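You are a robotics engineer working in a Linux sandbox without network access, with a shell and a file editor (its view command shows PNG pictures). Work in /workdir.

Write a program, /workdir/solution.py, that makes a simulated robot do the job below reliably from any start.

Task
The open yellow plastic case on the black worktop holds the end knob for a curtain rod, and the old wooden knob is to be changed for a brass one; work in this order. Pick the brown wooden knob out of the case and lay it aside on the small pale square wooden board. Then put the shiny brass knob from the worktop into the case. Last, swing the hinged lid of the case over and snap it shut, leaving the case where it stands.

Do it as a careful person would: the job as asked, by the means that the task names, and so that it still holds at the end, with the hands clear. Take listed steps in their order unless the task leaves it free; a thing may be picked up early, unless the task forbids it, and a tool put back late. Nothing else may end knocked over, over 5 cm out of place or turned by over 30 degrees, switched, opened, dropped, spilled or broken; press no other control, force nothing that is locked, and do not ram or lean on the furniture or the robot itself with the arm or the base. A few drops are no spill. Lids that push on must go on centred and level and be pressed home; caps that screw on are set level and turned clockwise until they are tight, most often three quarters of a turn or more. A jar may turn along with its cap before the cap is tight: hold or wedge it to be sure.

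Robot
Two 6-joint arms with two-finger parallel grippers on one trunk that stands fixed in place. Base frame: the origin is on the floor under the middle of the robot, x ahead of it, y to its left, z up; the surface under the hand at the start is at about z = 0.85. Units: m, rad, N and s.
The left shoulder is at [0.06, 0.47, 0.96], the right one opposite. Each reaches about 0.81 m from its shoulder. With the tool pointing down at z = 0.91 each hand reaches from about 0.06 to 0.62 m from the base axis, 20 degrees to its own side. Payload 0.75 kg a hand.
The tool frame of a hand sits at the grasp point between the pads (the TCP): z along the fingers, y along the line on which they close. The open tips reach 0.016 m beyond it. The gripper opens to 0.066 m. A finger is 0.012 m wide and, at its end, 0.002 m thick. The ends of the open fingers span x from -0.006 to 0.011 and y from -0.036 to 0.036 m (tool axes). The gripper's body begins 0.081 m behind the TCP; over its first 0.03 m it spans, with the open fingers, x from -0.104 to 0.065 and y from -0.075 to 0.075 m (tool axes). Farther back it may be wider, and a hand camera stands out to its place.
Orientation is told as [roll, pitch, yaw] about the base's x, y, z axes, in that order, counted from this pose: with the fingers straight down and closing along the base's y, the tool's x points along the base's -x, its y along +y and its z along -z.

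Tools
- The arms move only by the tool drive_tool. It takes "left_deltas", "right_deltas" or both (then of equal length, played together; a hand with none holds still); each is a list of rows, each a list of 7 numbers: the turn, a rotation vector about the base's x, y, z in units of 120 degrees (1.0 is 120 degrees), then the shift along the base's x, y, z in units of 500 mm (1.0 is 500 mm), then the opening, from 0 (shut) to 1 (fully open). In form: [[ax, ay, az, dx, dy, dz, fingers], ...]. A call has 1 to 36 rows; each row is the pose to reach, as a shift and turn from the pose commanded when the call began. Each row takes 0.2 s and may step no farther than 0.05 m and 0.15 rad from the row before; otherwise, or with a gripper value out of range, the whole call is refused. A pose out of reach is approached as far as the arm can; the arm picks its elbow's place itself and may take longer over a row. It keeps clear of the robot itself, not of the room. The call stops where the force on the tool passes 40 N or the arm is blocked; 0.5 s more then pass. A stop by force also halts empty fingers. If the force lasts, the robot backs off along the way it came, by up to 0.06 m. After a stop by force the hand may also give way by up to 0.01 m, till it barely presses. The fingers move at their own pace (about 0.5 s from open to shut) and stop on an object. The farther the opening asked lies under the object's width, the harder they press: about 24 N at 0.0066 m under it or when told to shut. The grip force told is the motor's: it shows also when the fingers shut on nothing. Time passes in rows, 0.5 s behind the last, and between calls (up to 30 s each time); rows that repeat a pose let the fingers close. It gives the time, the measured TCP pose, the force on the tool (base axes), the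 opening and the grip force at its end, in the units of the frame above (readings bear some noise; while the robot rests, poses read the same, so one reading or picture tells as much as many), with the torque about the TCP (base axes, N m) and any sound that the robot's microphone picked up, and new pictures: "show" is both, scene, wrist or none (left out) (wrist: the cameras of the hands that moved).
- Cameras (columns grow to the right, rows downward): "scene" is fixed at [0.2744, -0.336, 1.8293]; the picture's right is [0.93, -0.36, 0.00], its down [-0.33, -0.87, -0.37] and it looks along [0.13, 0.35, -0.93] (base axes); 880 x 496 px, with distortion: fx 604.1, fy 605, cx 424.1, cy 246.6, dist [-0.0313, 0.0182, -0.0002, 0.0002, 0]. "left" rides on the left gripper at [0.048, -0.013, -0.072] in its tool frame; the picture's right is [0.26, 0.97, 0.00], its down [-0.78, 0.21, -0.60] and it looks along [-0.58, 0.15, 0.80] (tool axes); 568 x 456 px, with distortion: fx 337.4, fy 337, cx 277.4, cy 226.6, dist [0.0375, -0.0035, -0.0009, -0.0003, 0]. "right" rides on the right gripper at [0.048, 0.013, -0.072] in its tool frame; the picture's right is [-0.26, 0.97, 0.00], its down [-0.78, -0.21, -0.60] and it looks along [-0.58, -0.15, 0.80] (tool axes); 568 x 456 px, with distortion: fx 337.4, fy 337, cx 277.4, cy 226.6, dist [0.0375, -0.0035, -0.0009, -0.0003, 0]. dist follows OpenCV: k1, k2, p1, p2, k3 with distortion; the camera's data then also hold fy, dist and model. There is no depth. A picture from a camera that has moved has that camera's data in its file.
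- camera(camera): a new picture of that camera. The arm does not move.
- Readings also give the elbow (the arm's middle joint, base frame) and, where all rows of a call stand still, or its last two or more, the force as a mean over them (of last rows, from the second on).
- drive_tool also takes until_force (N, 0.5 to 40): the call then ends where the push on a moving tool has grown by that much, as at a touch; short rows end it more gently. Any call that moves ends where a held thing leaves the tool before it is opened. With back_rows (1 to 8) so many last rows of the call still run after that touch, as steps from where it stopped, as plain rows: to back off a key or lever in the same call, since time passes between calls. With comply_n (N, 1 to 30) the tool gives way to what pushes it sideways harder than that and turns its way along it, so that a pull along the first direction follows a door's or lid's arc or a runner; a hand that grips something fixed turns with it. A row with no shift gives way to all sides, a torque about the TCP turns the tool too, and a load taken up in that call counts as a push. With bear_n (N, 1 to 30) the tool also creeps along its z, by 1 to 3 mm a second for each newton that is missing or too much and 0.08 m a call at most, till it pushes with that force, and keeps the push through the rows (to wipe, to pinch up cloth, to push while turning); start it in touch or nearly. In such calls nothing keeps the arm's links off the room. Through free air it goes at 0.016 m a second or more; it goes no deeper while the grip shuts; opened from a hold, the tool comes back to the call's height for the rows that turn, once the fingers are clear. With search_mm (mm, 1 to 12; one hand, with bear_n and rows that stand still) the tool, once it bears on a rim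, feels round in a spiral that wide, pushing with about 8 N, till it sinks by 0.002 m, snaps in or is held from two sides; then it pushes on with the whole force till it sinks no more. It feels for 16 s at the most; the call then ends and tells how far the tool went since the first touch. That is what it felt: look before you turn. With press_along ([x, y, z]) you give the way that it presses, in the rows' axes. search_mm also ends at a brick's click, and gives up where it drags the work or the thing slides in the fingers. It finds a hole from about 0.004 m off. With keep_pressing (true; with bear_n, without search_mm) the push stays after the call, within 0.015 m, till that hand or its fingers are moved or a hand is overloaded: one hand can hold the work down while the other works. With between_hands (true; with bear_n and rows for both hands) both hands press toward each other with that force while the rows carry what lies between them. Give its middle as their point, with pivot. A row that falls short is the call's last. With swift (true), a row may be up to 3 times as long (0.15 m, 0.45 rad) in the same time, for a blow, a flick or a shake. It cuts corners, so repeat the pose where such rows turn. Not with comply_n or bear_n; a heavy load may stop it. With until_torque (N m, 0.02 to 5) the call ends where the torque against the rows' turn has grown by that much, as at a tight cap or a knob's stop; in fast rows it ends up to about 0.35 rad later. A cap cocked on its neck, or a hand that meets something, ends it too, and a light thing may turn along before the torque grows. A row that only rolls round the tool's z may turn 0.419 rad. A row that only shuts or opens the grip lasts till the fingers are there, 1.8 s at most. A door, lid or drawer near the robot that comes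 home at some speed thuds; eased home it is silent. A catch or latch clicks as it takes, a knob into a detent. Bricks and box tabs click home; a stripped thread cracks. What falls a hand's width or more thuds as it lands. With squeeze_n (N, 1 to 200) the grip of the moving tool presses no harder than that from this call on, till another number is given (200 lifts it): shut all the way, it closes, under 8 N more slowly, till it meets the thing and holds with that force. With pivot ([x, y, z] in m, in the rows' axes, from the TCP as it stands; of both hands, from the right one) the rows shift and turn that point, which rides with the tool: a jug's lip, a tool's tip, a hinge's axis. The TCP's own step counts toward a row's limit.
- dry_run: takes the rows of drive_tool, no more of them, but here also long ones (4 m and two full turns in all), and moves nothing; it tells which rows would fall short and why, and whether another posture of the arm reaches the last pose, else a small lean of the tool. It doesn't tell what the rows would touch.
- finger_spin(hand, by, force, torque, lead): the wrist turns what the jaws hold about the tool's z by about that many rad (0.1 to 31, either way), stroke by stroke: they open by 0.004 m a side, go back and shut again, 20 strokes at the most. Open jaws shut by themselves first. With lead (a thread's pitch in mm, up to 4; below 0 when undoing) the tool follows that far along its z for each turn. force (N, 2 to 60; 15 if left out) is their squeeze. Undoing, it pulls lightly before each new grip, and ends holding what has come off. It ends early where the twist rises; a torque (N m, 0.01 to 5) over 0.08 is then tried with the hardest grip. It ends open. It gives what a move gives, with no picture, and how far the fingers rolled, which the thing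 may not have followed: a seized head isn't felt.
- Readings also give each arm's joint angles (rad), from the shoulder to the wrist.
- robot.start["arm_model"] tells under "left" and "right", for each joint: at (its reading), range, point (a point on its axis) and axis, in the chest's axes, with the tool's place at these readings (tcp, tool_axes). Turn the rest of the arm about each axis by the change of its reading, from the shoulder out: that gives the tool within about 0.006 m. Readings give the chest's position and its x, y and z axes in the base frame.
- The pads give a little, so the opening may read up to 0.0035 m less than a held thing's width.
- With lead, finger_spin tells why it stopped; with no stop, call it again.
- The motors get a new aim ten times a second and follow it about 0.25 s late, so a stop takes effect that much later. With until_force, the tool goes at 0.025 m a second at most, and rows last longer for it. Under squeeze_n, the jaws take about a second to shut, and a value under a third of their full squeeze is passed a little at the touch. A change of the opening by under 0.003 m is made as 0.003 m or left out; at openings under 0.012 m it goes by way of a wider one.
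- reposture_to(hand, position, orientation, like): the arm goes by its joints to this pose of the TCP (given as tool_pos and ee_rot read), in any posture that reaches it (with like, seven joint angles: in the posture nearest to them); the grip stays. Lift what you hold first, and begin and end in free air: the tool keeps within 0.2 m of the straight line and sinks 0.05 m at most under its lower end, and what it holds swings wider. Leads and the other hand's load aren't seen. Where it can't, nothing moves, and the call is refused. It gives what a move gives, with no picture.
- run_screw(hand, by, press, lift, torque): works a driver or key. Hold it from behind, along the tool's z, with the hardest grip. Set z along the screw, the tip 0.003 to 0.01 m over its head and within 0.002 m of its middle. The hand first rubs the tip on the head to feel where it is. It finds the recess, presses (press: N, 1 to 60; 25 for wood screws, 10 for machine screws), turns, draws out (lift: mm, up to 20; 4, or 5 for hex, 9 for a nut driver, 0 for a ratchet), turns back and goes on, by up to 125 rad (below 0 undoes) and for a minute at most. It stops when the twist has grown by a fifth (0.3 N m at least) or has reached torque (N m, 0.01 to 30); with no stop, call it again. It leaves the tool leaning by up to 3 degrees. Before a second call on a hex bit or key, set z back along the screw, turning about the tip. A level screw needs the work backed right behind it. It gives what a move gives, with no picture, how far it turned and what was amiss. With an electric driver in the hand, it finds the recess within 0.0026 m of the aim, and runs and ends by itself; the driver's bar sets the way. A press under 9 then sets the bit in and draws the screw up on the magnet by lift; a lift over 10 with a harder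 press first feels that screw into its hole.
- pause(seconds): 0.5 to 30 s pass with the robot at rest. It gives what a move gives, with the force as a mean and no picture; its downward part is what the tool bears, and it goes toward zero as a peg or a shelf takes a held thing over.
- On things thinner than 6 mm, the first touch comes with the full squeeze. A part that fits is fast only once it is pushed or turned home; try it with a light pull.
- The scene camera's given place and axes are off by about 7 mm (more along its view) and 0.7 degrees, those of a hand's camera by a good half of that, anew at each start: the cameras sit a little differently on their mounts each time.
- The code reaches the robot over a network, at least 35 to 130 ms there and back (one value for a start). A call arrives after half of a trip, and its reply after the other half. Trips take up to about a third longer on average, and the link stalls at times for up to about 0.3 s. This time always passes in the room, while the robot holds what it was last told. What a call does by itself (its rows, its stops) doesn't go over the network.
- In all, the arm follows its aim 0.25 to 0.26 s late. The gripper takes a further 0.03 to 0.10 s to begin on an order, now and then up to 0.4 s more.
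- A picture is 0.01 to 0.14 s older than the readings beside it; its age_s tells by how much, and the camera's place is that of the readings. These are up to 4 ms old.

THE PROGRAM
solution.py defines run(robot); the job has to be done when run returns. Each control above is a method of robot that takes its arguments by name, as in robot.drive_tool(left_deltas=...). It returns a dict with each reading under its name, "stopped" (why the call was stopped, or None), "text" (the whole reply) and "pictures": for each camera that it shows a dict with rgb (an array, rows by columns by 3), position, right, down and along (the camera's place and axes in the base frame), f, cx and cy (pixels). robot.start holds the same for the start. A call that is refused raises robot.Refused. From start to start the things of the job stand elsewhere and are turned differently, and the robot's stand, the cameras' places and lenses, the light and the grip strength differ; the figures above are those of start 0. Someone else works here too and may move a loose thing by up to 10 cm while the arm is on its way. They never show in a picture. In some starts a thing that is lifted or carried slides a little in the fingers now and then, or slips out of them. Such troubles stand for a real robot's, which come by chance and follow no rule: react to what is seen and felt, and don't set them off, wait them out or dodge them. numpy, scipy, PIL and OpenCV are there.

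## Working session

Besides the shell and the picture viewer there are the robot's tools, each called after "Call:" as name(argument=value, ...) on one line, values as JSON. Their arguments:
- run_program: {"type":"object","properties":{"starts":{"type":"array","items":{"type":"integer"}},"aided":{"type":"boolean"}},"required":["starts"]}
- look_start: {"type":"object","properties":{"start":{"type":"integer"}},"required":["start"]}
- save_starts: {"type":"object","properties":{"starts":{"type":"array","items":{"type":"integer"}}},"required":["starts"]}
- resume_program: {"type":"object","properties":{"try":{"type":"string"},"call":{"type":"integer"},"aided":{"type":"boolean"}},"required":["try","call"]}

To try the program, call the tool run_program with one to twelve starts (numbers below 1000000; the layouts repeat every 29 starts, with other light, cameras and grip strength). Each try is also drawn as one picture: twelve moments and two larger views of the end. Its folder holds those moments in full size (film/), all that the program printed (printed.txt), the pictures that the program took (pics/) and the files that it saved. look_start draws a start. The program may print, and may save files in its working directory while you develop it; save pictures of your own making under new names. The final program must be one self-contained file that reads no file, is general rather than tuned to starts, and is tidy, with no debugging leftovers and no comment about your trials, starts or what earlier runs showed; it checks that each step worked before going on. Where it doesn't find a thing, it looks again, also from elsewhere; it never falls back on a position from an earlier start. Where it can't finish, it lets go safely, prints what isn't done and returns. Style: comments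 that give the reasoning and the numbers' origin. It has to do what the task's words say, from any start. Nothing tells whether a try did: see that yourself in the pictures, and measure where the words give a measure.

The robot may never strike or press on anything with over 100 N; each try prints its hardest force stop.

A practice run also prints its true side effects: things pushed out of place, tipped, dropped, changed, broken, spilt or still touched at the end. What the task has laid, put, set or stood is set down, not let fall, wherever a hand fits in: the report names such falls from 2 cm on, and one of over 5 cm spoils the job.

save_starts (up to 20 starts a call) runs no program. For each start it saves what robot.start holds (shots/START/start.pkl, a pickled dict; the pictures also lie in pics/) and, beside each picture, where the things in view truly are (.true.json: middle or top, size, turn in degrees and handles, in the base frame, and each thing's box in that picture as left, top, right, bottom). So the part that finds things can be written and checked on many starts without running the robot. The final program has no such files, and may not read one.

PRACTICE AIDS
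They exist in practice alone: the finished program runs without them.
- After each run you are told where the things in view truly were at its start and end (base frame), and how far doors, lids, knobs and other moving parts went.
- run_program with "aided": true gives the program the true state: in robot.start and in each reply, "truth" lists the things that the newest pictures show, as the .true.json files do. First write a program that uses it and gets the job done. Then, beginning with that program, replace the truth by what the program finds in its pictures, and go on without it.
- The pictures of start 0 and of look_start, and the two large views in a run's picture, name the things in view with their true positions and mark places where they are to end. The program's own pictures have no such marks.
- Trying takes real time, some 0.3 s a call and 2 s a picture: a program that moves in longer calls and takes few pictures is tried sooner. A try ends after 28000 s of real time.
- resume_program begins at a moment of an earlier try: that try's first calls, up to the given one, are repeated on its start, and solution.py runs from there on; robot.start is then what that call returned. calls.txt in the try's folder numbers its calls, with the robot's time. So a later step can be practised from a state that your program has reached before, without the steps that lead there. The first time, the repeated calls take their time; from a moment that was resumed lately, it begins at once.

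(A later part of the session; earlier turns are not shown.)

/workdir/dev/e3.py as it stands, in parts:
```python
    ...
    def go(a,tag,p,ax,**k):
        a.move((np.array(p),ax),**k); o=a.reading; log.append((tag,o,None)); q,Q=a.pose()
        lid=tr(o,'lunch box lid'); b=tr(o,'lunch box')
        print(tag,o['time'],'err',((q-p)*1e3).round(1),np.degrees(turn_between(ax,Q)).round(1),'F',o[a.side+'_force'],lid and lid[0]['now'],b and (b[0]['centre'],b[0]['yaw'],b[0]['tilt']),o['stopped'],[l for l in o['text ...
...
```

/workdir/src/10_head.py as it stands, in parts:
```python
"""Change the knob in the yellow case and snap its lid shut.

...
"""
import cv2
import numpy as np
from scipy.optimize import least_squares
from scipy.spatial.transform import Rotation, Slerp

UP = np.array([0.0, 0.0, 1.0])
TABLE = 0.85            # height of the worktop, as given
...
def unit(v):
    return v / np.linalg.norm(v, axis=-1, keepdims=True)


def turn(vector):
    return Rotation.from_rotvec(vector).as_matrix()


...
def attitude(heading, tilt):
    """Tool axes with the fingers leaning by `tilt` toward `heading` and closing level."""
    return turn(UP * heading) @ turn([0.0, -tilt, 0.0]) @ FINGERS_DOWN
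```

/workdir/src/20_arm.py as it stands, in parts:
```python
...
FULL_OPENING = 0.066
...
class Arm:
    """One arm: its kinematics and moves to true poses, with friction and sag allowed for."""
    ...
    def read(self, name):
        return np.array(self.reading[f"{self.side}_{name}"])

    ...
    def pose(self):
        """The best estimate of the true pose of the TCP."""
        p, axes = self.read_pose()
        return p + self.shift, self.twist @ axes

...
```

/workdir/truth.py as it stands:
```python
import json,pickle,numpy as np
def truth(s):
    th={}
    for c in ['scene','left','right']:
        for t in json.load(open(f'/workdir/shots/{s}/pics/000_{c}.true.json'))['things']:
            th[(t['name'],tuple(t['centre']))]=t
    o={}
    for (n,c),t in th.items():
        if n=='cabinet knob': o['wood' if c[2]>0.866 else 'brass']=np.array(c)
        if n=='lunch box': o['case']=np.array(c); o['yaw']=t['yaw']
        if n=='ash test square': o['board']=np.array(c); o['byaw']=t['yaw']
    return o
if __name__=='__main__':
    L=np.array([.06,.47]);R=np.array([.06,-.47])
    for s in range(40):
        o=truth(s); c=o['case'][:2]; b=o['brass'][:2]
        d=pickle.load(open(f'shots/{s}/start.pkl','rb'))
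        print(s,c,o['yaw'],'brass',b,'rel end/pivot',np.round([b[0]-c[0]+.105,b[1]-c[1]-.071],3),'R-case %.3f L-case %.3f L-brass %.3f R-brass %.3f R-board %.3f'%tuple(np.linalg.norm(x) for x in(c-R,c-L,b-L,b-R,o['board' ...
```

```bash
cd /workdir; cat > src/30_things.py <<'E'
# ---------------------------------------------------------------------------- the things
# Each thing is a few convex bodies, given by their corners. The sizes were measured by
# fitting these bodies to the outlines in close pictures. A pose is x, y, yaw, and for the
# case the angle of its lid, for a knob how far its axis leans from upright.

def block(xs, ys, zs):
    return np.array([[x, y, z] for x in xs for y in ys for z in zs], float)


def rounded(half, radius, *levels):
    """A body with a rounded rectangle for its plan; each level is (inset, height)."""
    angle = (np.arange(4)[:, None] + np.linspace(0, 1, 6)).ravel() * np.pi / 2
    corner = np.repeat([[1, 1], [-1, 1], [-1, -1], [1, -1]], 6, axis=0) * (np.array(half) - radius)
    outward = np.c_[np.cos(angle), np.sin(angle)]
    return np.vstack([np.c_[corner + (radius - inset) * outward, np.full(24, height)]
                      for inset, height in levels])


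def lathe(*profile):
    """A round body from (radius, height) pairs."""
    angle = np.arange(24) * np.pi / 12
    return np.vstack([np.c_[r * np.cos(angle), r * np.sin(angle), np.full(24, z)]
                      for r, z in profile])


def plan_distance(points, half, radius=0.0):
    """Signed distance from a rounded rectangle, seen from above."""
    q = np.abs(points[..., :2]) - (np.array(half) - radius)
    return np.linalg.norm(np.maximum(q, 0), axis=-1) + np.minimum(q.max(-1), 0) - radius


def prism_distance(sideways, upward):
    """Signed distance from a prism, out of those from its sides and from its ends."""
    outside = np.hypot(np.maximum(sideways, 0), np.maximum(upward, 0))
    return outside + np.minimum(np.maximum(sideways, upward), 0)


class Thing:
    def __init__(self, name):
        self.name = name
        self.pose = None            # None while it has not been found

    def to_world(self, points, pose=None):
        x, y, yaw = (self.pose if pose is None else pose)[:3]
        return np.asarray(points) @ turn(UP * yaw).T + [x, y, TABLE]

    def to_own(self, points):
        x, y, yaw = self.pose[:3]
        return (points - np.array([x, y, TABLE])) @ turn(UP * yaw)


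class Board(Thing):
    HALF, FLOOR = (0.065, 0.065), 0.012
    BODY = block([-0.065, 0.065], [-0.065, 0.065], [0.0, FLOOR])

    def bodies(self, pose):
        return [self.to_world(self.BODY, pose)]

    def inset(self, point):
        """How far inside the edge a point lies, seen from above."""
        return -plan_distance(self.to_own(point), self.HALF)

    def distance(self, points):
        own = self.to_own(points)
        return prism_distance(plan_distance(own, self.HALF), own[..., 2] - self.FLOOR)


class Case(Thing):
    """Its own frame: x along the hinge, y toward it, the origin under the middle."""
    HALF, CORNER, FLOOR, RIM, TOP = (0.105, 0.069), 0.025, 0.004, 0.0425, 0.0735
    HINGE = np.array([0.0, 0.071, 0.044])
    WIDE_OPEN = np.radians(105)
    BASE = [rounded(HALF, CORNER, (0.0, 0.0422), (0.0062, 0.0033), (0.0088, 0.0)),
            block([-0.0241, 0.0241], [-0.0721, -0.065], [0.0237, 0.0421])]          # the catch
    LID = [rounded(HALF, CORNER, (0.0002, 0.0444), (0.0041, 0.0686), (0.0131, TOP)),
           block([-0.0339, 0.0339], [-0.0743, -0.069], [0.047, 0.0542])]            # its tab

    def swung(self, points, angle):
        """Where points of the shut lid are when it is open by `angle`."""
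        return (points - self.HINGE) @ turn([-angle, 0.0, 0.0]).T + self.HINGE

    def bodies(self, pose):
        lid = [self.swung(body, pose[3]) for body in self.LID]
        return [self.to_world(body, pose) for body in self.BASE + lid]

    def inset(self, point):
        return -plan_distance(self.to_own(point), self.HALF, self.CORNER)

    def lid_distance(self, points, angle):
        own = self.swung(self.to_own(points), -angle)
        height = own[..., 2] - self.HINGE[2]
        side = plan_distance(own, self.HALF, self.CORNER) + 0.16 * np.clip(height, 0, 0.03)
        return prism_distance(side, np.abs(height - 0.015) - 0.015)

    def distance(self, points):
        """From the walls, which are 3 mm thick and lean out by 1 in 6, and from the lid."""
        own = self.to_own(points)
        below_rim = self.RIM - own[..., 2]
        side = plan_distance(own, self.HALF, self.CORNER) + np.maximum(below_rim, 0) / 6
        walls = prism_distance(np.abs(side + 0.0015) - 0.0015, -below_rim)
        return np.minimum(walls, self.lid_distance(points, self.pose[3]))


class Knob(Thing):
    """A foot, a neck and a head; the pose is that of the middle of the head."""
    RADIUS, HEAD = 0.0148, 0.021
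    BODIES = [lathe((0.011, 0.0), (0.011, 0.0014), (0.0063, 0.0046)),
              lathe((0.0063, 0.0046), (0.0063, 0.013)),
              lathe((0.0063, 0.013), (RADIUS, 0.0198), (0.0138, 0.0249), (0.001, 0.028))]
    CORNERS = np.vstack(BODIES)
    # It can rest on its foot, on the rims of foot and head, or on the slope of its top.
    RESTS = np.radians([0.0, 78.5, 167.0])

    def __init__(self, name):
        super().__init__(name)
        self.floor = 0.0            # height above the worktop of what it rests on

    def leaning(self, points, pose):
        """Points of the upright knob, in the world."""
        lean = turn([0.0, pose[3], 0.0])
        lowest = ((self.CORNERS - UP * self.HEAD) @ lean[2]).min()
        return self.to_world((points - UP * self.HEAD) @ lean.T + UP * (self.floor - lowest), pose)

    def bodies(self, pose):
        return [self.leaning(body, pose) for body in self.BODIES]

    def head(self):
        return self.leaning(UP * self.HEAD, self.pose)

    def lies(self):
        return np.sin(self.pose[3]) > 0.7

    def distance(self, points):
        return np.linalg.norm(points - self.leaning(UP * 0.015, self.pose), axis=-1) - 0.018


class Room:
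    """What is known of the worktop."""
    # Other things are known only as patches in a map with 5 mm cells.
    MAP_CORNER, MAP_CELL, MAP_SIZE = np.array([0.1, -0.7]), 0.005, (160, 280)

    def __init__(self):
        self.case, self.board = Case("yellow case"), Board("pale board")
        self.wood, self.brass = Knob("wooden knob"), Knob("brass knob")
        self.clutter = np.full(self.MAP_SIZE, 1.0)      # distance from the nearest patch

    def known(self):
        return [t for t in (self.case, self.board, self.wood, self.brass) if t.pose is not None]

    def floor_at(self, xy):
        """Height above the worktop of what a knob at xy would rest on."""
        for thing in self.case, self.board:
            if thing.pose is not None and thing.inset(np.r_[xy[:2], TABLE]) > 0:
                return thing.FLOOR
        return 0.0

    def clearance(self, points, but=()):
        """Least distance from the known things, over the last axis of the points."""
        distances = [t.distance(points).min(-1) for t in self.known() if t not in but]
        return np.min(distances + [np.ones(points.shape[:-2])], axis=0)

    def clutter_distance(self, points):
        """Heights cannot be seen; small tools lying on a bench are about 4 cm high."""
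        cell = ((points[..., :2] - self.MAP_CORNER) / self.MAP_CELL).round().astype(int)
        cell = np.clip(cell, 0, np.array(self.MAP_SIZE) - 1)
        return prism_distance(self.clutter[cell[..., 0], cell[..., 1]], points[..., 2] - TABLE - 0.04)


E
cat > src/50_plan.py <<'E'
# ------------------------------------------------------------------------------ planning

# Where the middle of a knob's head is held, in the tool frame: in the middle of the pads'
# width, and near enough to the tips that these stay 7 mm or more above the knob's foot.
HOLD = np.array([0.0035, 0.0, 0.004])
FINGERTIP = np.array([0.004, 0.0, 0.016])
# A grasp is approached along the fingers, with a look at each of these distances.
LOOKS = (0.11, 0.05, 0.0)
OPENINGS = (0.066, 0.054, 0.044)
HEADINGS = np.radians(np.arange(-100, 101, 10))         # counted from straight out
TILTS = np.radians([0, 10, 20, 28, 36, 44, 50, 56])     # at more, the camera meets the worktop

Grip = namedtuple("Grip", "cost arm heading tilt opening")


@lru_cache(maxsize=None)
def hand_points(side, opening):
    """Points over the skin of a hand, in its tool frame, measured in pictures from the side."""
    z = np.r_[np.linspace(0.016, -0.056, 13), -0.068, -0.081]
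    levels = [-0.081, -0.055, -0.02, 0.006, 0.016]
    front = np.interp(z, levels, [-0.03, -0.025, -0.014, -0.006, -0.001])
    back = np.interp(z, levels, [0.03, 0.027, 0.017, 0.011, 0.01])
    thickness = np.interp(z, levels, [0.03, 0.024, 0.017, 0.0065, 0.002])
    finger = np.vstack([np.c_[x, opening / 2 + part * thickness, z]
                        for x in (front, back) for part in (0, 1)])
    rails = block([-0.03, 0.0, 0.03], np.linspace(-0.075, 0.075, 11), [-0.081, -0.11])
    camera = block([-0.012, 0.012], [-0.012, 0.012], [-0.02, -0.004, 0.012])
    camera += [0.052, -0.014 if side == "left" else 0.014, -0.08]
    bracket = block(np.linspace(-0.104, -0.04, 5), [-0.025, 0.0, 0.025], [-0.096, -0.113, -0.13])
    wrist = lathe(*[(0.04, level) for level in np.linspace(-0.13, -0.23, 6)])[::3]
    return np.vstack([finger, finger * [1, -1, 1], rails, camera, bracket, wrist])


def hand_at(arm, tcps, axes, opening):
    """The skin of the hand in the world, for each of a row of poses."""
    return tcps[:, None] + hand_points(arm.side, opening) @ np.swapaxes(axes, -1, -2)


def shortfall(value, wanted):
    """0 where there is enough of something, rising to 1 where there is none."""
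    return np.maximum(1 - value / wanted, 0) ** 2


def strain(arm, room, tcps, axes):
    """How awkward a row of poses is for the arm; inf if it cannot take one of them."""
    fingers = axes[..., 2]
    wrist = tcps - arm.hand_length * fingers
    reach = np.linalg.norm(wrist - arm.shoulder, axis=1, keepdims=True)
    spare = arm.upper_arm + arm.forearm - reach.max()
    if spare < 0.004 or reach.min() < 0.2:
        return np.inf
    out = (wrist - arm.shoulder) / reach
    along = (arm.upper_arm ** 2 - arm.forearm ** 2 + reach ** 2) / (2 * reach)
    lift = unit(UP - out * out[:, 2:]) * np.sqrt(arm.upper_arm ** 2 - along ** 2)
    forearm = wrist - (arm.shoulder + out * along + lift)
    bend = np.arccos((unit(forearm) * fingers).sum(1))
    # The forearm is 4 cm in radius. With a straight wrist, two of its joints line up and
    # swing wildly; the wrist's own stop is at 2.2 rad.
    middle = wrist[:, None] - np.linspace(0, 0.6, 7)[:, None] * forearm[:, None]
    if bend.min() < 0.25 or bend.max() > 2.15 or room.clearance(middle).min() < 0.05:
        return np.inf
    return 2 * shortfall(spare, 0.05) + 4 * shortfall(bend.min(), 0.8)


def attitudes(arm, point):
    """All (heading, tilt, cost) worth trying; upright fingers and a calm wrist are best."""
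    outward = np.arctan2(*(point - arm.shoulder)[1::-1])
    return [(outward + aside, tilt, 0.8 * tilt ** 2 + 0.15 * aside ** 2)
            for aside in HEADINGS for tilt in TILTS]


def grip_cost(arm, room, knob, head, heading, tilt, opening):
    """Cost of taking the knob, or letting it go, with its head at `head`; inf if no go."""
    axes = attitude(heading, tilt)
    backs = np.array([0.0, 0.012, 0.025, 0.04, 0.06, 0.085, LOOKS[0]])[:, None] * axes[:, 2]
    tcps = head - axes @ HOLD - backs
    cost = strain(arm, room, tcps, axes)
    if cost == np.inf:
        return cost
    hand = hand_at(arm, tcps, axes, opening)
    # The board, and the worktop beside it, are a floor to a hand that works above it.
    below = [room.board] if room.floor_at(head) == Board.FLOOR else []
    free = room.clearance(hand, [knob] + below).min()
    # The knob leaves along the fingers, too; it may already stand close to a wall.
    load = knob.leaning(Knob.CORNERS[::3], knob.pose) - knob.head() + head - backs[:, None]
    load_free = room.clearance(load, [knob] + below)
    if free < 0.002 or load_free.min() < min(load_free[0], 0.004) - 0.001:
        return np.inf
    return (cost + 6 * shortfall(free, 0.025) + 2 * shortfall(load_free[2:].min(), 0.015)
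            + 2 * shortfall(room.clutter_distance(hand).min() + 0.01, 0.04)
            + 30 * (FULL_OPENING - opening))


def best_grips(arm, room, knob, head, taking):
    """The best grip for each tilt that allows one, by tilt."""
    best = {}
    for heading, tilt, bias in attitudes(arm, head):
        if taking and knob.lies():
            # A lying knob is squirted out unless the pads meet it across or along its axis.
            bias += 4 * np.sin(2 * (heading - knob.pose[2])) ** 2 + np.sin(heading - knob.pose[2]) ** 2
        for opening in OPENINGS:
            cost = bias + grip_cost(arm, room, knob, head, heading, tilt, opening)
            if cost < (best[tilt].cost if tilt in best else np.inf):
                best[tilt] = Grip(cost, arm, heading, tilt, opening)
    return best


E
sed -i 's/^import cv2$/from collections import namedtuple\nfrom functools import lru_cache\n\nimport cv2/; s/import Rotation, Slerp/import Rotation/' src/10_head.py
cat > dev/lib.py <<'E'
import sys,glob,pickle,time; sys.path+=['/workdir','/workdir/dev']
import numpy as np
np.set_printoptions(precision=3,suppress=True,linewidth=200)
exec(compile(''.join(open(f).read() for f in sorted(glob.glob('/workdir/src/*.py'))),'/workdir/solution_cat.py','exec'))
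open('/workdir/solution_cat.py','w').write(''.join(open(f).read() for f in sorted(glob.glob('/workdir/src/*.py'))))
from truth import truth
class Fake:
    def __init__(s,n): s.start=pickle.load(open(f'/workdir/shots/{n}/start.pkl','rb'))
def true_room(n):
    o=truth(n); r=Room(); r.case.pose=np.r_[o['case'][:2],0,Case.WIDE_OPEN]; r.board.pose=np.r_[o['board'][:2],np.radians(o['byaw'])]
    r.wood.pose=np.r_[o['wood'][:2],0,0]; r.wood.floor=.004; r.brass.pose=np.r_[o['brass'][:2],0,0]
    return r
E
cat > /tmp/t1.py <<'E'
import sys; sys.path.append('/workdir/dev')
from lib import *
def sh(g): return '%s c%.1f h%d t%d o%d'%(g.arm.side[0],g.cost,np.degrees(g.heading),round(np.degrees(g.tilt)),g.opening*1000)
for n in range(29):
    rb=Fake(n); arms=[Arm(rb,'left'),Arm(rb,'right')]; r=true_room(n); t=time.time(); out=[]
    for knob,goal,offs in((r.wood,r.board,[(0,0)]),(r.brass,r.case,[(0,0),(-.035,0),(-.05,0)])):
        for a in arms:
            G=best_grips(a,r,knob,knob.head(),True)
            if not G: continue
            for off in offs:
                P=best_grips(a,r,knob,goal.to_world([*off,goal.FLOOR+.021]),False)
                c=[(G[k].cost+P[k].cost,G[k],P[k]) for k in G if k in P]
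                if c: c=min(c,key=lambda x:x[0]); out.append(f'{knob.name[0]}{off[0]}: {sh(c[1])} > {sh(c[2])[2:]}')
            if knob is r.brass: out.append('only '+sh(min(G.values(),key=lambda g:g.cost)))
        r.wood.pose[:2]=r.board.pose[:2]; r.wood.floor=.012
    print(n,r.case.pose[:2],'%.1fs'%(time.time()-t),' | '.join(out))
E
python3 /tmp/t1.py
```

```text
0 [ 0.5  -0.05] 1.8s w0: r c0.2 h73 t20 o66 > c0.2 h70 t20 o66 | b-0.035: l c0.6 h-87 t44 o66 > c4.8 h-2 t44 o66 | b-0.05: l c0.4 h12 t36 o66 > c4.4 h-3 t36 o66 | only l c0.0 h-37 t0 o66
1 [0.5 0. ] 2.0s w0: r c0.7 h76 t28 o66 > c0.3 h-17 t28 o66 | b0: l c0.3 h-81 t28 o66 > c3.5 h3 t28 o66 | b-0.035: l c0.4 h-81 t36 o66 > c2.4 h10 t36 o44 | b-0.05: l c0.3 h-81 t28 o66 > c2.4 h0 t28 o66 | only l c0.0 h-31 t10 o66
2 [0.5 0. ] 3.1s w0: r c0.7 h76 t28 o66 > c0.3 h-10 t28 o66 | b0: l c0.3 h-15 t28 o66 > c3.5 h3 t28 o66 | b-0.035: l c0.4 h-5 t36 o66 > c2.4 h10 t36 o44 | b-0.05: l c0.3 h-15 t28 o66 > c2.3 h0 t28 o66 | only l c0.1 h-25 t20 o66 | b0: r c0.2 h33 t28 o66 > c0.7 h76 t28 o66 | b-0.035: r c0.2 h33 t28 o66 > c0.8 h89 t28 o54 | b-0.05: r c0.2 h33 t28 o66 > c1.8 h100 t28 o44 | only r c0.2 h33 t28 o66
3 [0.5 0. ] 3.0s w0: r c0.7 h76 t28 o66 > c0.3 h89 t28 o66 | b0: l c0.3 h9 t28 o66 > c3.5 h3 t28 o66 | b-0.035: l c0.4 h-90 t36 o66 > c2.4 h10 t36 o44 | b-0.05: l c0.3 h9 t28 o66 > c2.3 h0 t28 o66 | only l c0.1 h-10 t10 o66 | b0: r c6.4 h44 t50 o66 > c5.4 h86 t50 o66 | b-0.035: r c6.4 h44 t50 o66 > c5.1 h0 t50 o54 | b-0.05: r c6.4 h44 t50 o66 > c6.3 h90 t50 o44 | only r c2.4 h34 t56 o66
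4 [0.5 0. ] 3.0s w0: r c0.7 h76 t28 o66 > c0.3 h-6 t28 o66 | b0: l c0.3 h-4 t28 o66 > c3.5 h3 t28 o66 | b-0.035: l c0.4 h-4 t36 o66 > c2.4 h10 t36 o44 | b-0.05: l c0.3 h-4 t28 o66 > c2.3 h0 t28 o66 | only l c0.0 h-54 t0 o66 | b0: r c0.4 h60 t36 o66 > c0.8 h86 t36 o66 | b-0.035: r c0.4 h60 t36 o66 > c1.0 h89 t36 o54 | b-0.05: r c0.4 h60 t36 o66 > c2.0 h100 t36 o44 | only r c0.4 h60 t36 o66
5 [0.5 0. ] 2.0s w0: l c6.1 h13 t44 o66 > c1.2 h-53 t44 o66 | w0: r c0.7 h76 t28 o66 > c0.3 h-6 t28 o66 | b0: l c0.3 h-81 t28 o66 > c3.6 h3 t28 o66 | b-0.035: l c0.4 h-81 t36 o66 > c2.4 h10 t36 o44 | b-0.05: l c0.3 h-81 t28 o66 > c2.3 h0 t28 o66 | only l c0.0 h-31 t10 o66
6 [0.5  0.05] 2.2s w0: r c2.2 h79 t36 o66 > c0.4 h-1 t36 o66 | b0: l c0.3 h-74 t28 o66 > c1.7 h6 t28 o54 | b-0.035: l c0.0 h-24 t10 o66 > c1.6 h-66 t10 o66 | b-0.05: l c0.2 h-74 t20 o66 > c1.5 h12 t20 o54 | only l c0.0 h-24 t0 o66
7 [0.5  0.05] 3.0s w0: l c2.2 h16 t36 o44 > c1.8 h-63 t36 o66 | w0: r c2.2 h79 t36 o66 > c0.4 h-6 t36 o66 | b0: l c1.6 h-102 t28 o66 > c1.7 h6 t28 o54 | b-0.035: l c1.6 h-102 t28 o66 > c1.4 h13 t28 o44 | b-0.05: l c1.6 h-102 t28 o66 > c1.7 h2 t28 o66 | only l c0.6 h7 t44 o66 | b0: r c4.1 h45 t44 o44 > c3.0 h89 t44 o66 | b-0.035: r c4.1 h45 t44 o44 > c2.9 h92 t44 o66 | b-0.05: r c4.1 h45 t44 o44 > c4.0 h93 t44 o44 | only r c2.2 h35 t56 o66
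8 [0.55 0.05] 2.0s w0: r c5.6 h76 t44 o66 > c0.6 h-14 t44 o66 | b0: l c0.4 h-64 t36 o66 > c2.7 h9 t36 o54 | b-0.035: l c0.3 h-64 t28 o66 > c1.7 h7 t28 o54 | b-0.05: l c0.3 h-64 t28 o66 > c1.6 h6 t28 o54 | only l c0.0 h-14 t0 o66
9 [ 0.5 -0.1] 3.2s w0: r c0.2 h70 t20 o66 > c0.2 h-24 t20 o66 | only l c0.0 h-42 t0 o66 | b0: r c1.9 h41 t44 o66 > c2.3 h90 t44 o66 | b-0.035: r c1.9 h41 t44 o66 > c2.9 h92 t44 o66 | b-0.05: r c1.9 h41 t44 o66 > c4.0 h93 t44 o44 | only r c1.3 h31 t56 o66
10 [0.5 0. ] 2.9s w0: l c6.1 h13 t44 o66 > c2.3 h-65 t44 o66 | w0: r c0.7 h76 t28 o66 > c0.3 h91 t28 o66 | b0: l c0.3 h-95 t28 o66 > c3.6 h3 t28 o66 | b-0.035: l c0.5 h-95 t36 o66 > c2.4 h10 t36 o44 | b-0.05: l c0.3 h-95 t28 o66 > c2.4 h0 t28 o66 | only l c0.0 h-45 t10 o66 | b0: r c2.0 h69 t44 o66 > c2.7 h86 t44 o66 | b-0.035: r c2.0 h69 t44 o66 > c2.7 h89 t44 o54 | b-0.05: r c2.0 h69 t44 o66 > c4.1 h100 t44 o44 | only r c1.8 h49 t56 o66
11 [0.5 0. ] 1.9s w0: r c0.7 h76 t28 o66 > c0.3 h-15 t28 o66 | b0: l c0.4 h-87 t28 o66 > c3.5 h3 t28 o66 | b-0.035: l c0.4 h-87 t36 o66 > c2.4 h10 t36 o44 | b-0.05: l c0.4 h-87 t28 o66 > c2.3 h0 t28 o66 | only l c0.0 h-37 t0 o66
12 [ 0.5  -0.05] 1.7s w0: r c0.2 h73 t20 o66 > c0.2 h-32 t20 o66 | b-0.035: l c0.6 h-78 t44 o66 > c4.8 h-2 t44 o66 | b-0.05: l c0.4 h21 t36 o66 > c4.4 h-3 t36 o66 | only l c0.0 h-28 t0 o66
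13 [0.5 0. ] 1.9s w0: r c0.7 h76 t28 o66 > c0.3 h-5 t28 o66 | b0: l c0.3 h-78 t28 o66 > c3.6 h3 t28 o66 | b-0.035: l c0.4 h-78 t36 o66 > c2.4 h10 t36 o44 | b-0.05: l c0.3 h-78 t28 o66 > c2.3 h0 t28 o66 | only l c0.0 h-28 t0 o66
14 [0.5 0. ] 2.9s w0: r c0.7 h76 t28 o66 > c0.3 h-21 t28 o66 | b0: l c1.5 h0 t44 o66 > c6.1 h13 t44 o66 | b-0.035: l c1.5 h0 t44 o66 > c3.2 h0 t44 o66 | b-0.05: l c1.5 h0 t44 o66 > c6.0 h0 t44 o54 | only l c0.8 h-9 t50 o66 | b0: r c2.0 h21 t44 o44 > c2.6 h86 t44 o66 | b-0.035: r c2.0 h21 t44 o44 > c2.7 h89 t44 o54 | b-0.05: r c2.0 h21 t44 o44 > c4.1 h100 t44 o44 | only r c1.6 h11 t50 o44
15 [ 0.5  -0.05] 3.2s w0: r c0.2 h73 t20 o66 > c0.2 h-18 t20 o66 | b-0.035: l c0.6 h-105 t44 o66 > c4.8 h-2 t44 o66 | b-0.05: l c0.4 h-5 t36 o66 > c4.4 h-3 t36 o66 | only l c0.1 h-65 t10 o66 | b0: r c0.2 h45 t28 o66 > c0.3 h83 t28 o66 | b-0.035: r c0.2 h45 t28 o66 > c0.6 h96 t28 o66 | b-0.05: r c0.4 h35 t20 o66 > c1.4 h17 t20 o54 | only r c0.2 h45 t28 o66
16 [0.5 0. ] 2.0s w0: l c6.1 h13 t44 o66 > c1.7 h-70 t44 o66 | w0: r c0.7 h76 t28 o66 > c0.3 h97 t28 o66 | b0: l c0.3 h-83 t28 o66 > c3.6 h3 t28 o66 | b-0.035: l c0.4 h-83 t36 o66 > c2.4 h10 t36 o44 | b-0.05: l c0.3 h-83 t28 o66 > c2.3 h0 t28 o66 | only l c0.3 h-23 t20 o66
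17 [ 0.5  -0.05] 1.8s w0: r c0.2 h73 t20 o66 > c0.2 h-21 t20 o66 | only l c4.4 h-88 t56 o66
18 [0.55 0.  ] 1.7s w0: r c2.5 h83 t36 o66 > c0.4 h95 t36 o66 | b-0.035: l c0.5 h-81 t36 o66 > c3.3 h4 t36 o66 | b-0.05: l c0.3 h18 t28 o66 > c3.0 h3 t28 o66 | only l c0.0 h-31 t0 o66
19 [0.5 0. ] 2.8s w0: r c0.7 h76 t28 o66 > c0.3 h-28 t28 o66 | b0: l c0.3 h4 t28 o66 > c3.6 h3 t28 o66 | b-0.035: l c0.5 h-95 t36 o66 > c2.4 h10 t36 o44 | b-0.05: l c0.3 h4 t28 o66 > c2.4 h0 t28 o66 | only l c0.0 h-75 t0 o66 | b0: r c2.2 h70 t44 o66 > c2.7 h86 t44 o66 | b-0.035: r c2.2 h70 t44 o66 > c2.7 h89 t44 o54 | b-0.05: r c2.2 h70 t44 o66 > c4.1 h100 t44 o44 | only r c1.9 h50 t56 o66
20 [ 0.5  -0.05] 1.8s w0: r c0.2 h73 t20 o66 > c0.1 h-6 t20 o66 | b-0.035: l c0.6 h-87 t44 o66 > c4.8 h-2 t44 o66 | b-0.05: l c0.4 h-87 t36 o66 > c4.4 h-3 t36 o66 | only l c0.0 h-37 t10 o66
21 [0.55 0.  ] 2.5s w0: r c2.5 h83 t36 o66 > c0.4 h-21 t36 o66 | b-0.035: l c0.4 h-98 t36 o66 > c3.3 h4 t36 o66 | b-0.05: l c0.3 h-98 t28 o66 > c3.0 h3 t28 o66 | only l c0.0 h-58 t0 o66 | b0: r c0.5 h65 t36 o66 > c2.5 h83 t36 o66 | b-0.035: r c0.5 h65 t36 o66 > c1.6 h85 t36 o54 | b-0.05: r c0.5 h65 t36 o66 > c2.5 h96 t36 o44 | only r c0.5 h65 t36 o66
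22 [0.5  0.05] 3.0s w0: l c1.7 h6 t28 o54 > c0.2 h-66 t28 o66 | w0: r c2.1 h79 t36 o66 > c0.4 h3 t36 o66 | b0: l c0.3 h-92 t28 o66 > c1.7 h6 t28 o54 | b-0.035: l c0.1 h-82 t10 o66 > c1.6 h-66 t10 o66 | b-0.05: l c0.2 h-92 t20 o66 > c1.5 h12 t20 o54 | only l c0.1 h-82 t10 o66 | b0: r c2.8 h58 t50 o66 > c4.9 h89 t50 o66 | b-0.035: r c2.8 h58 t50 o66 > c5.6 h92 t50 o54 | b-0.05: r c2.8 h58 t50 o66 > c6.3 h93 t50 o44 | only r c2.3 h48 t56 o66
23 [0.5 0. ] 3.1s w0: r c0.7 h76 t28 o66 > c0.3 h-8 t28 o66 | b0: l c0.3 h-5 t28 o66 > c3.6 h3 t28 o66 | b-0.035: l c0.4 h-5 t36 o66 > c2.4 h10 t36 o44 | b-0.05: l c0.3 h-5 t28 o66 > c2.4 h0 t28 o66 | only l c0.3 h-45 t20 o66 | b0: r c0.2 h55 t28 o66 > c0.7 h76 t28 o66 | b-0.035: r c0.2 h55 t28 o66 > c0.8 h89 t28 o54 | b-0.05: r c0.3 h55 t20 o66 > c1.7 h10 t20 o54 | only r c0.2 h55 t28 o66
24 [ 0.5  -0.05] 3.1s w0: r c0.2 h73 t20 o66 > c0.2 h72 t20 o66 | b-0.035: l c0.6 h-100 t44 o66 > c4.8 h-2 t44 o66 | b-0.05: l c0.4 h0 t36 o66 > c4.4 h-3 t36 o66 | only l c0.0 h-50 t0 o66 | b0: r c0.8 h70 t36 o66 > c0.8 h93 t36 o66 | b-0.035: r c0.8 h70 t36 o66 > c1.2 h96 t36 o66 | b-0.05: r c0.8 h70 t36 o66 > c2.0 h97 t36 o44 | only r c0.8 h50 t44 o66
25 [0.5  0.05] 2.3s w0: l c2.2 h16 t36 o44 > c2.0 h-69 t36 o66 | w0: r c2.2 h79 t36 o66 > c0.4 h-2 t36 o66 | b0: l c0.3 h11 t28 o66 > c1.7 h6 t28 o54 | b-0.035: l c0.1 h-38 t10 o66 > c1.6 h-66 t10 o66 | b-0.05: l c0.2 h11 t20 o66 > c1.5 h12 t20 o54 | only l c0.0 h-18 t0 o66
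26 [ 0.5  -0.05] 3.0s w0: r c0.2 h73 t20 o66 > c0.2 h77 t20 o66 | b-0.035: l c0.6 h-94 t44 o66 > c4.8 h-2 t44 o66 | b-0.05: l c0.4 h-94 t36 o66 > c4.4 h-3 t36 o66 | only l c0.1 h-14 t10 o66 | b0: r c2.3 h33 t44 o66 > c2.8 h93 t44 o66 | b-0.035: r c2.3 h33 t44 o66 > c3.1 h86 t44 o54 | b-0.05: r c2.3 h33 t44 o66 > c4.0 h97 t44 o44 | only r c1.0 h33 t56 o66
27 [0.5 0. ] 1.9s w0: r c0.7 h76 t28 o66 > c0.3 h71 t28 o66 | b0: l c0.3 h-85 t28 o66 > c3.5 h3 t28 o66 | b-0.035: l c0.4 h-85 t36 o66 > c2.4 h10 t36 o44 | b-0.05: l c0.3 h-85 t28 o66 > c2.4 h0 t28 o66 | only l c0.0 h-25 t10 o66
28 [0.55 0.05] 1.8s w0: r c5.6 h76 t44 o66 > c0.6 h-11 t44 o66 | only l c5.2 h-18 t56 o44
```

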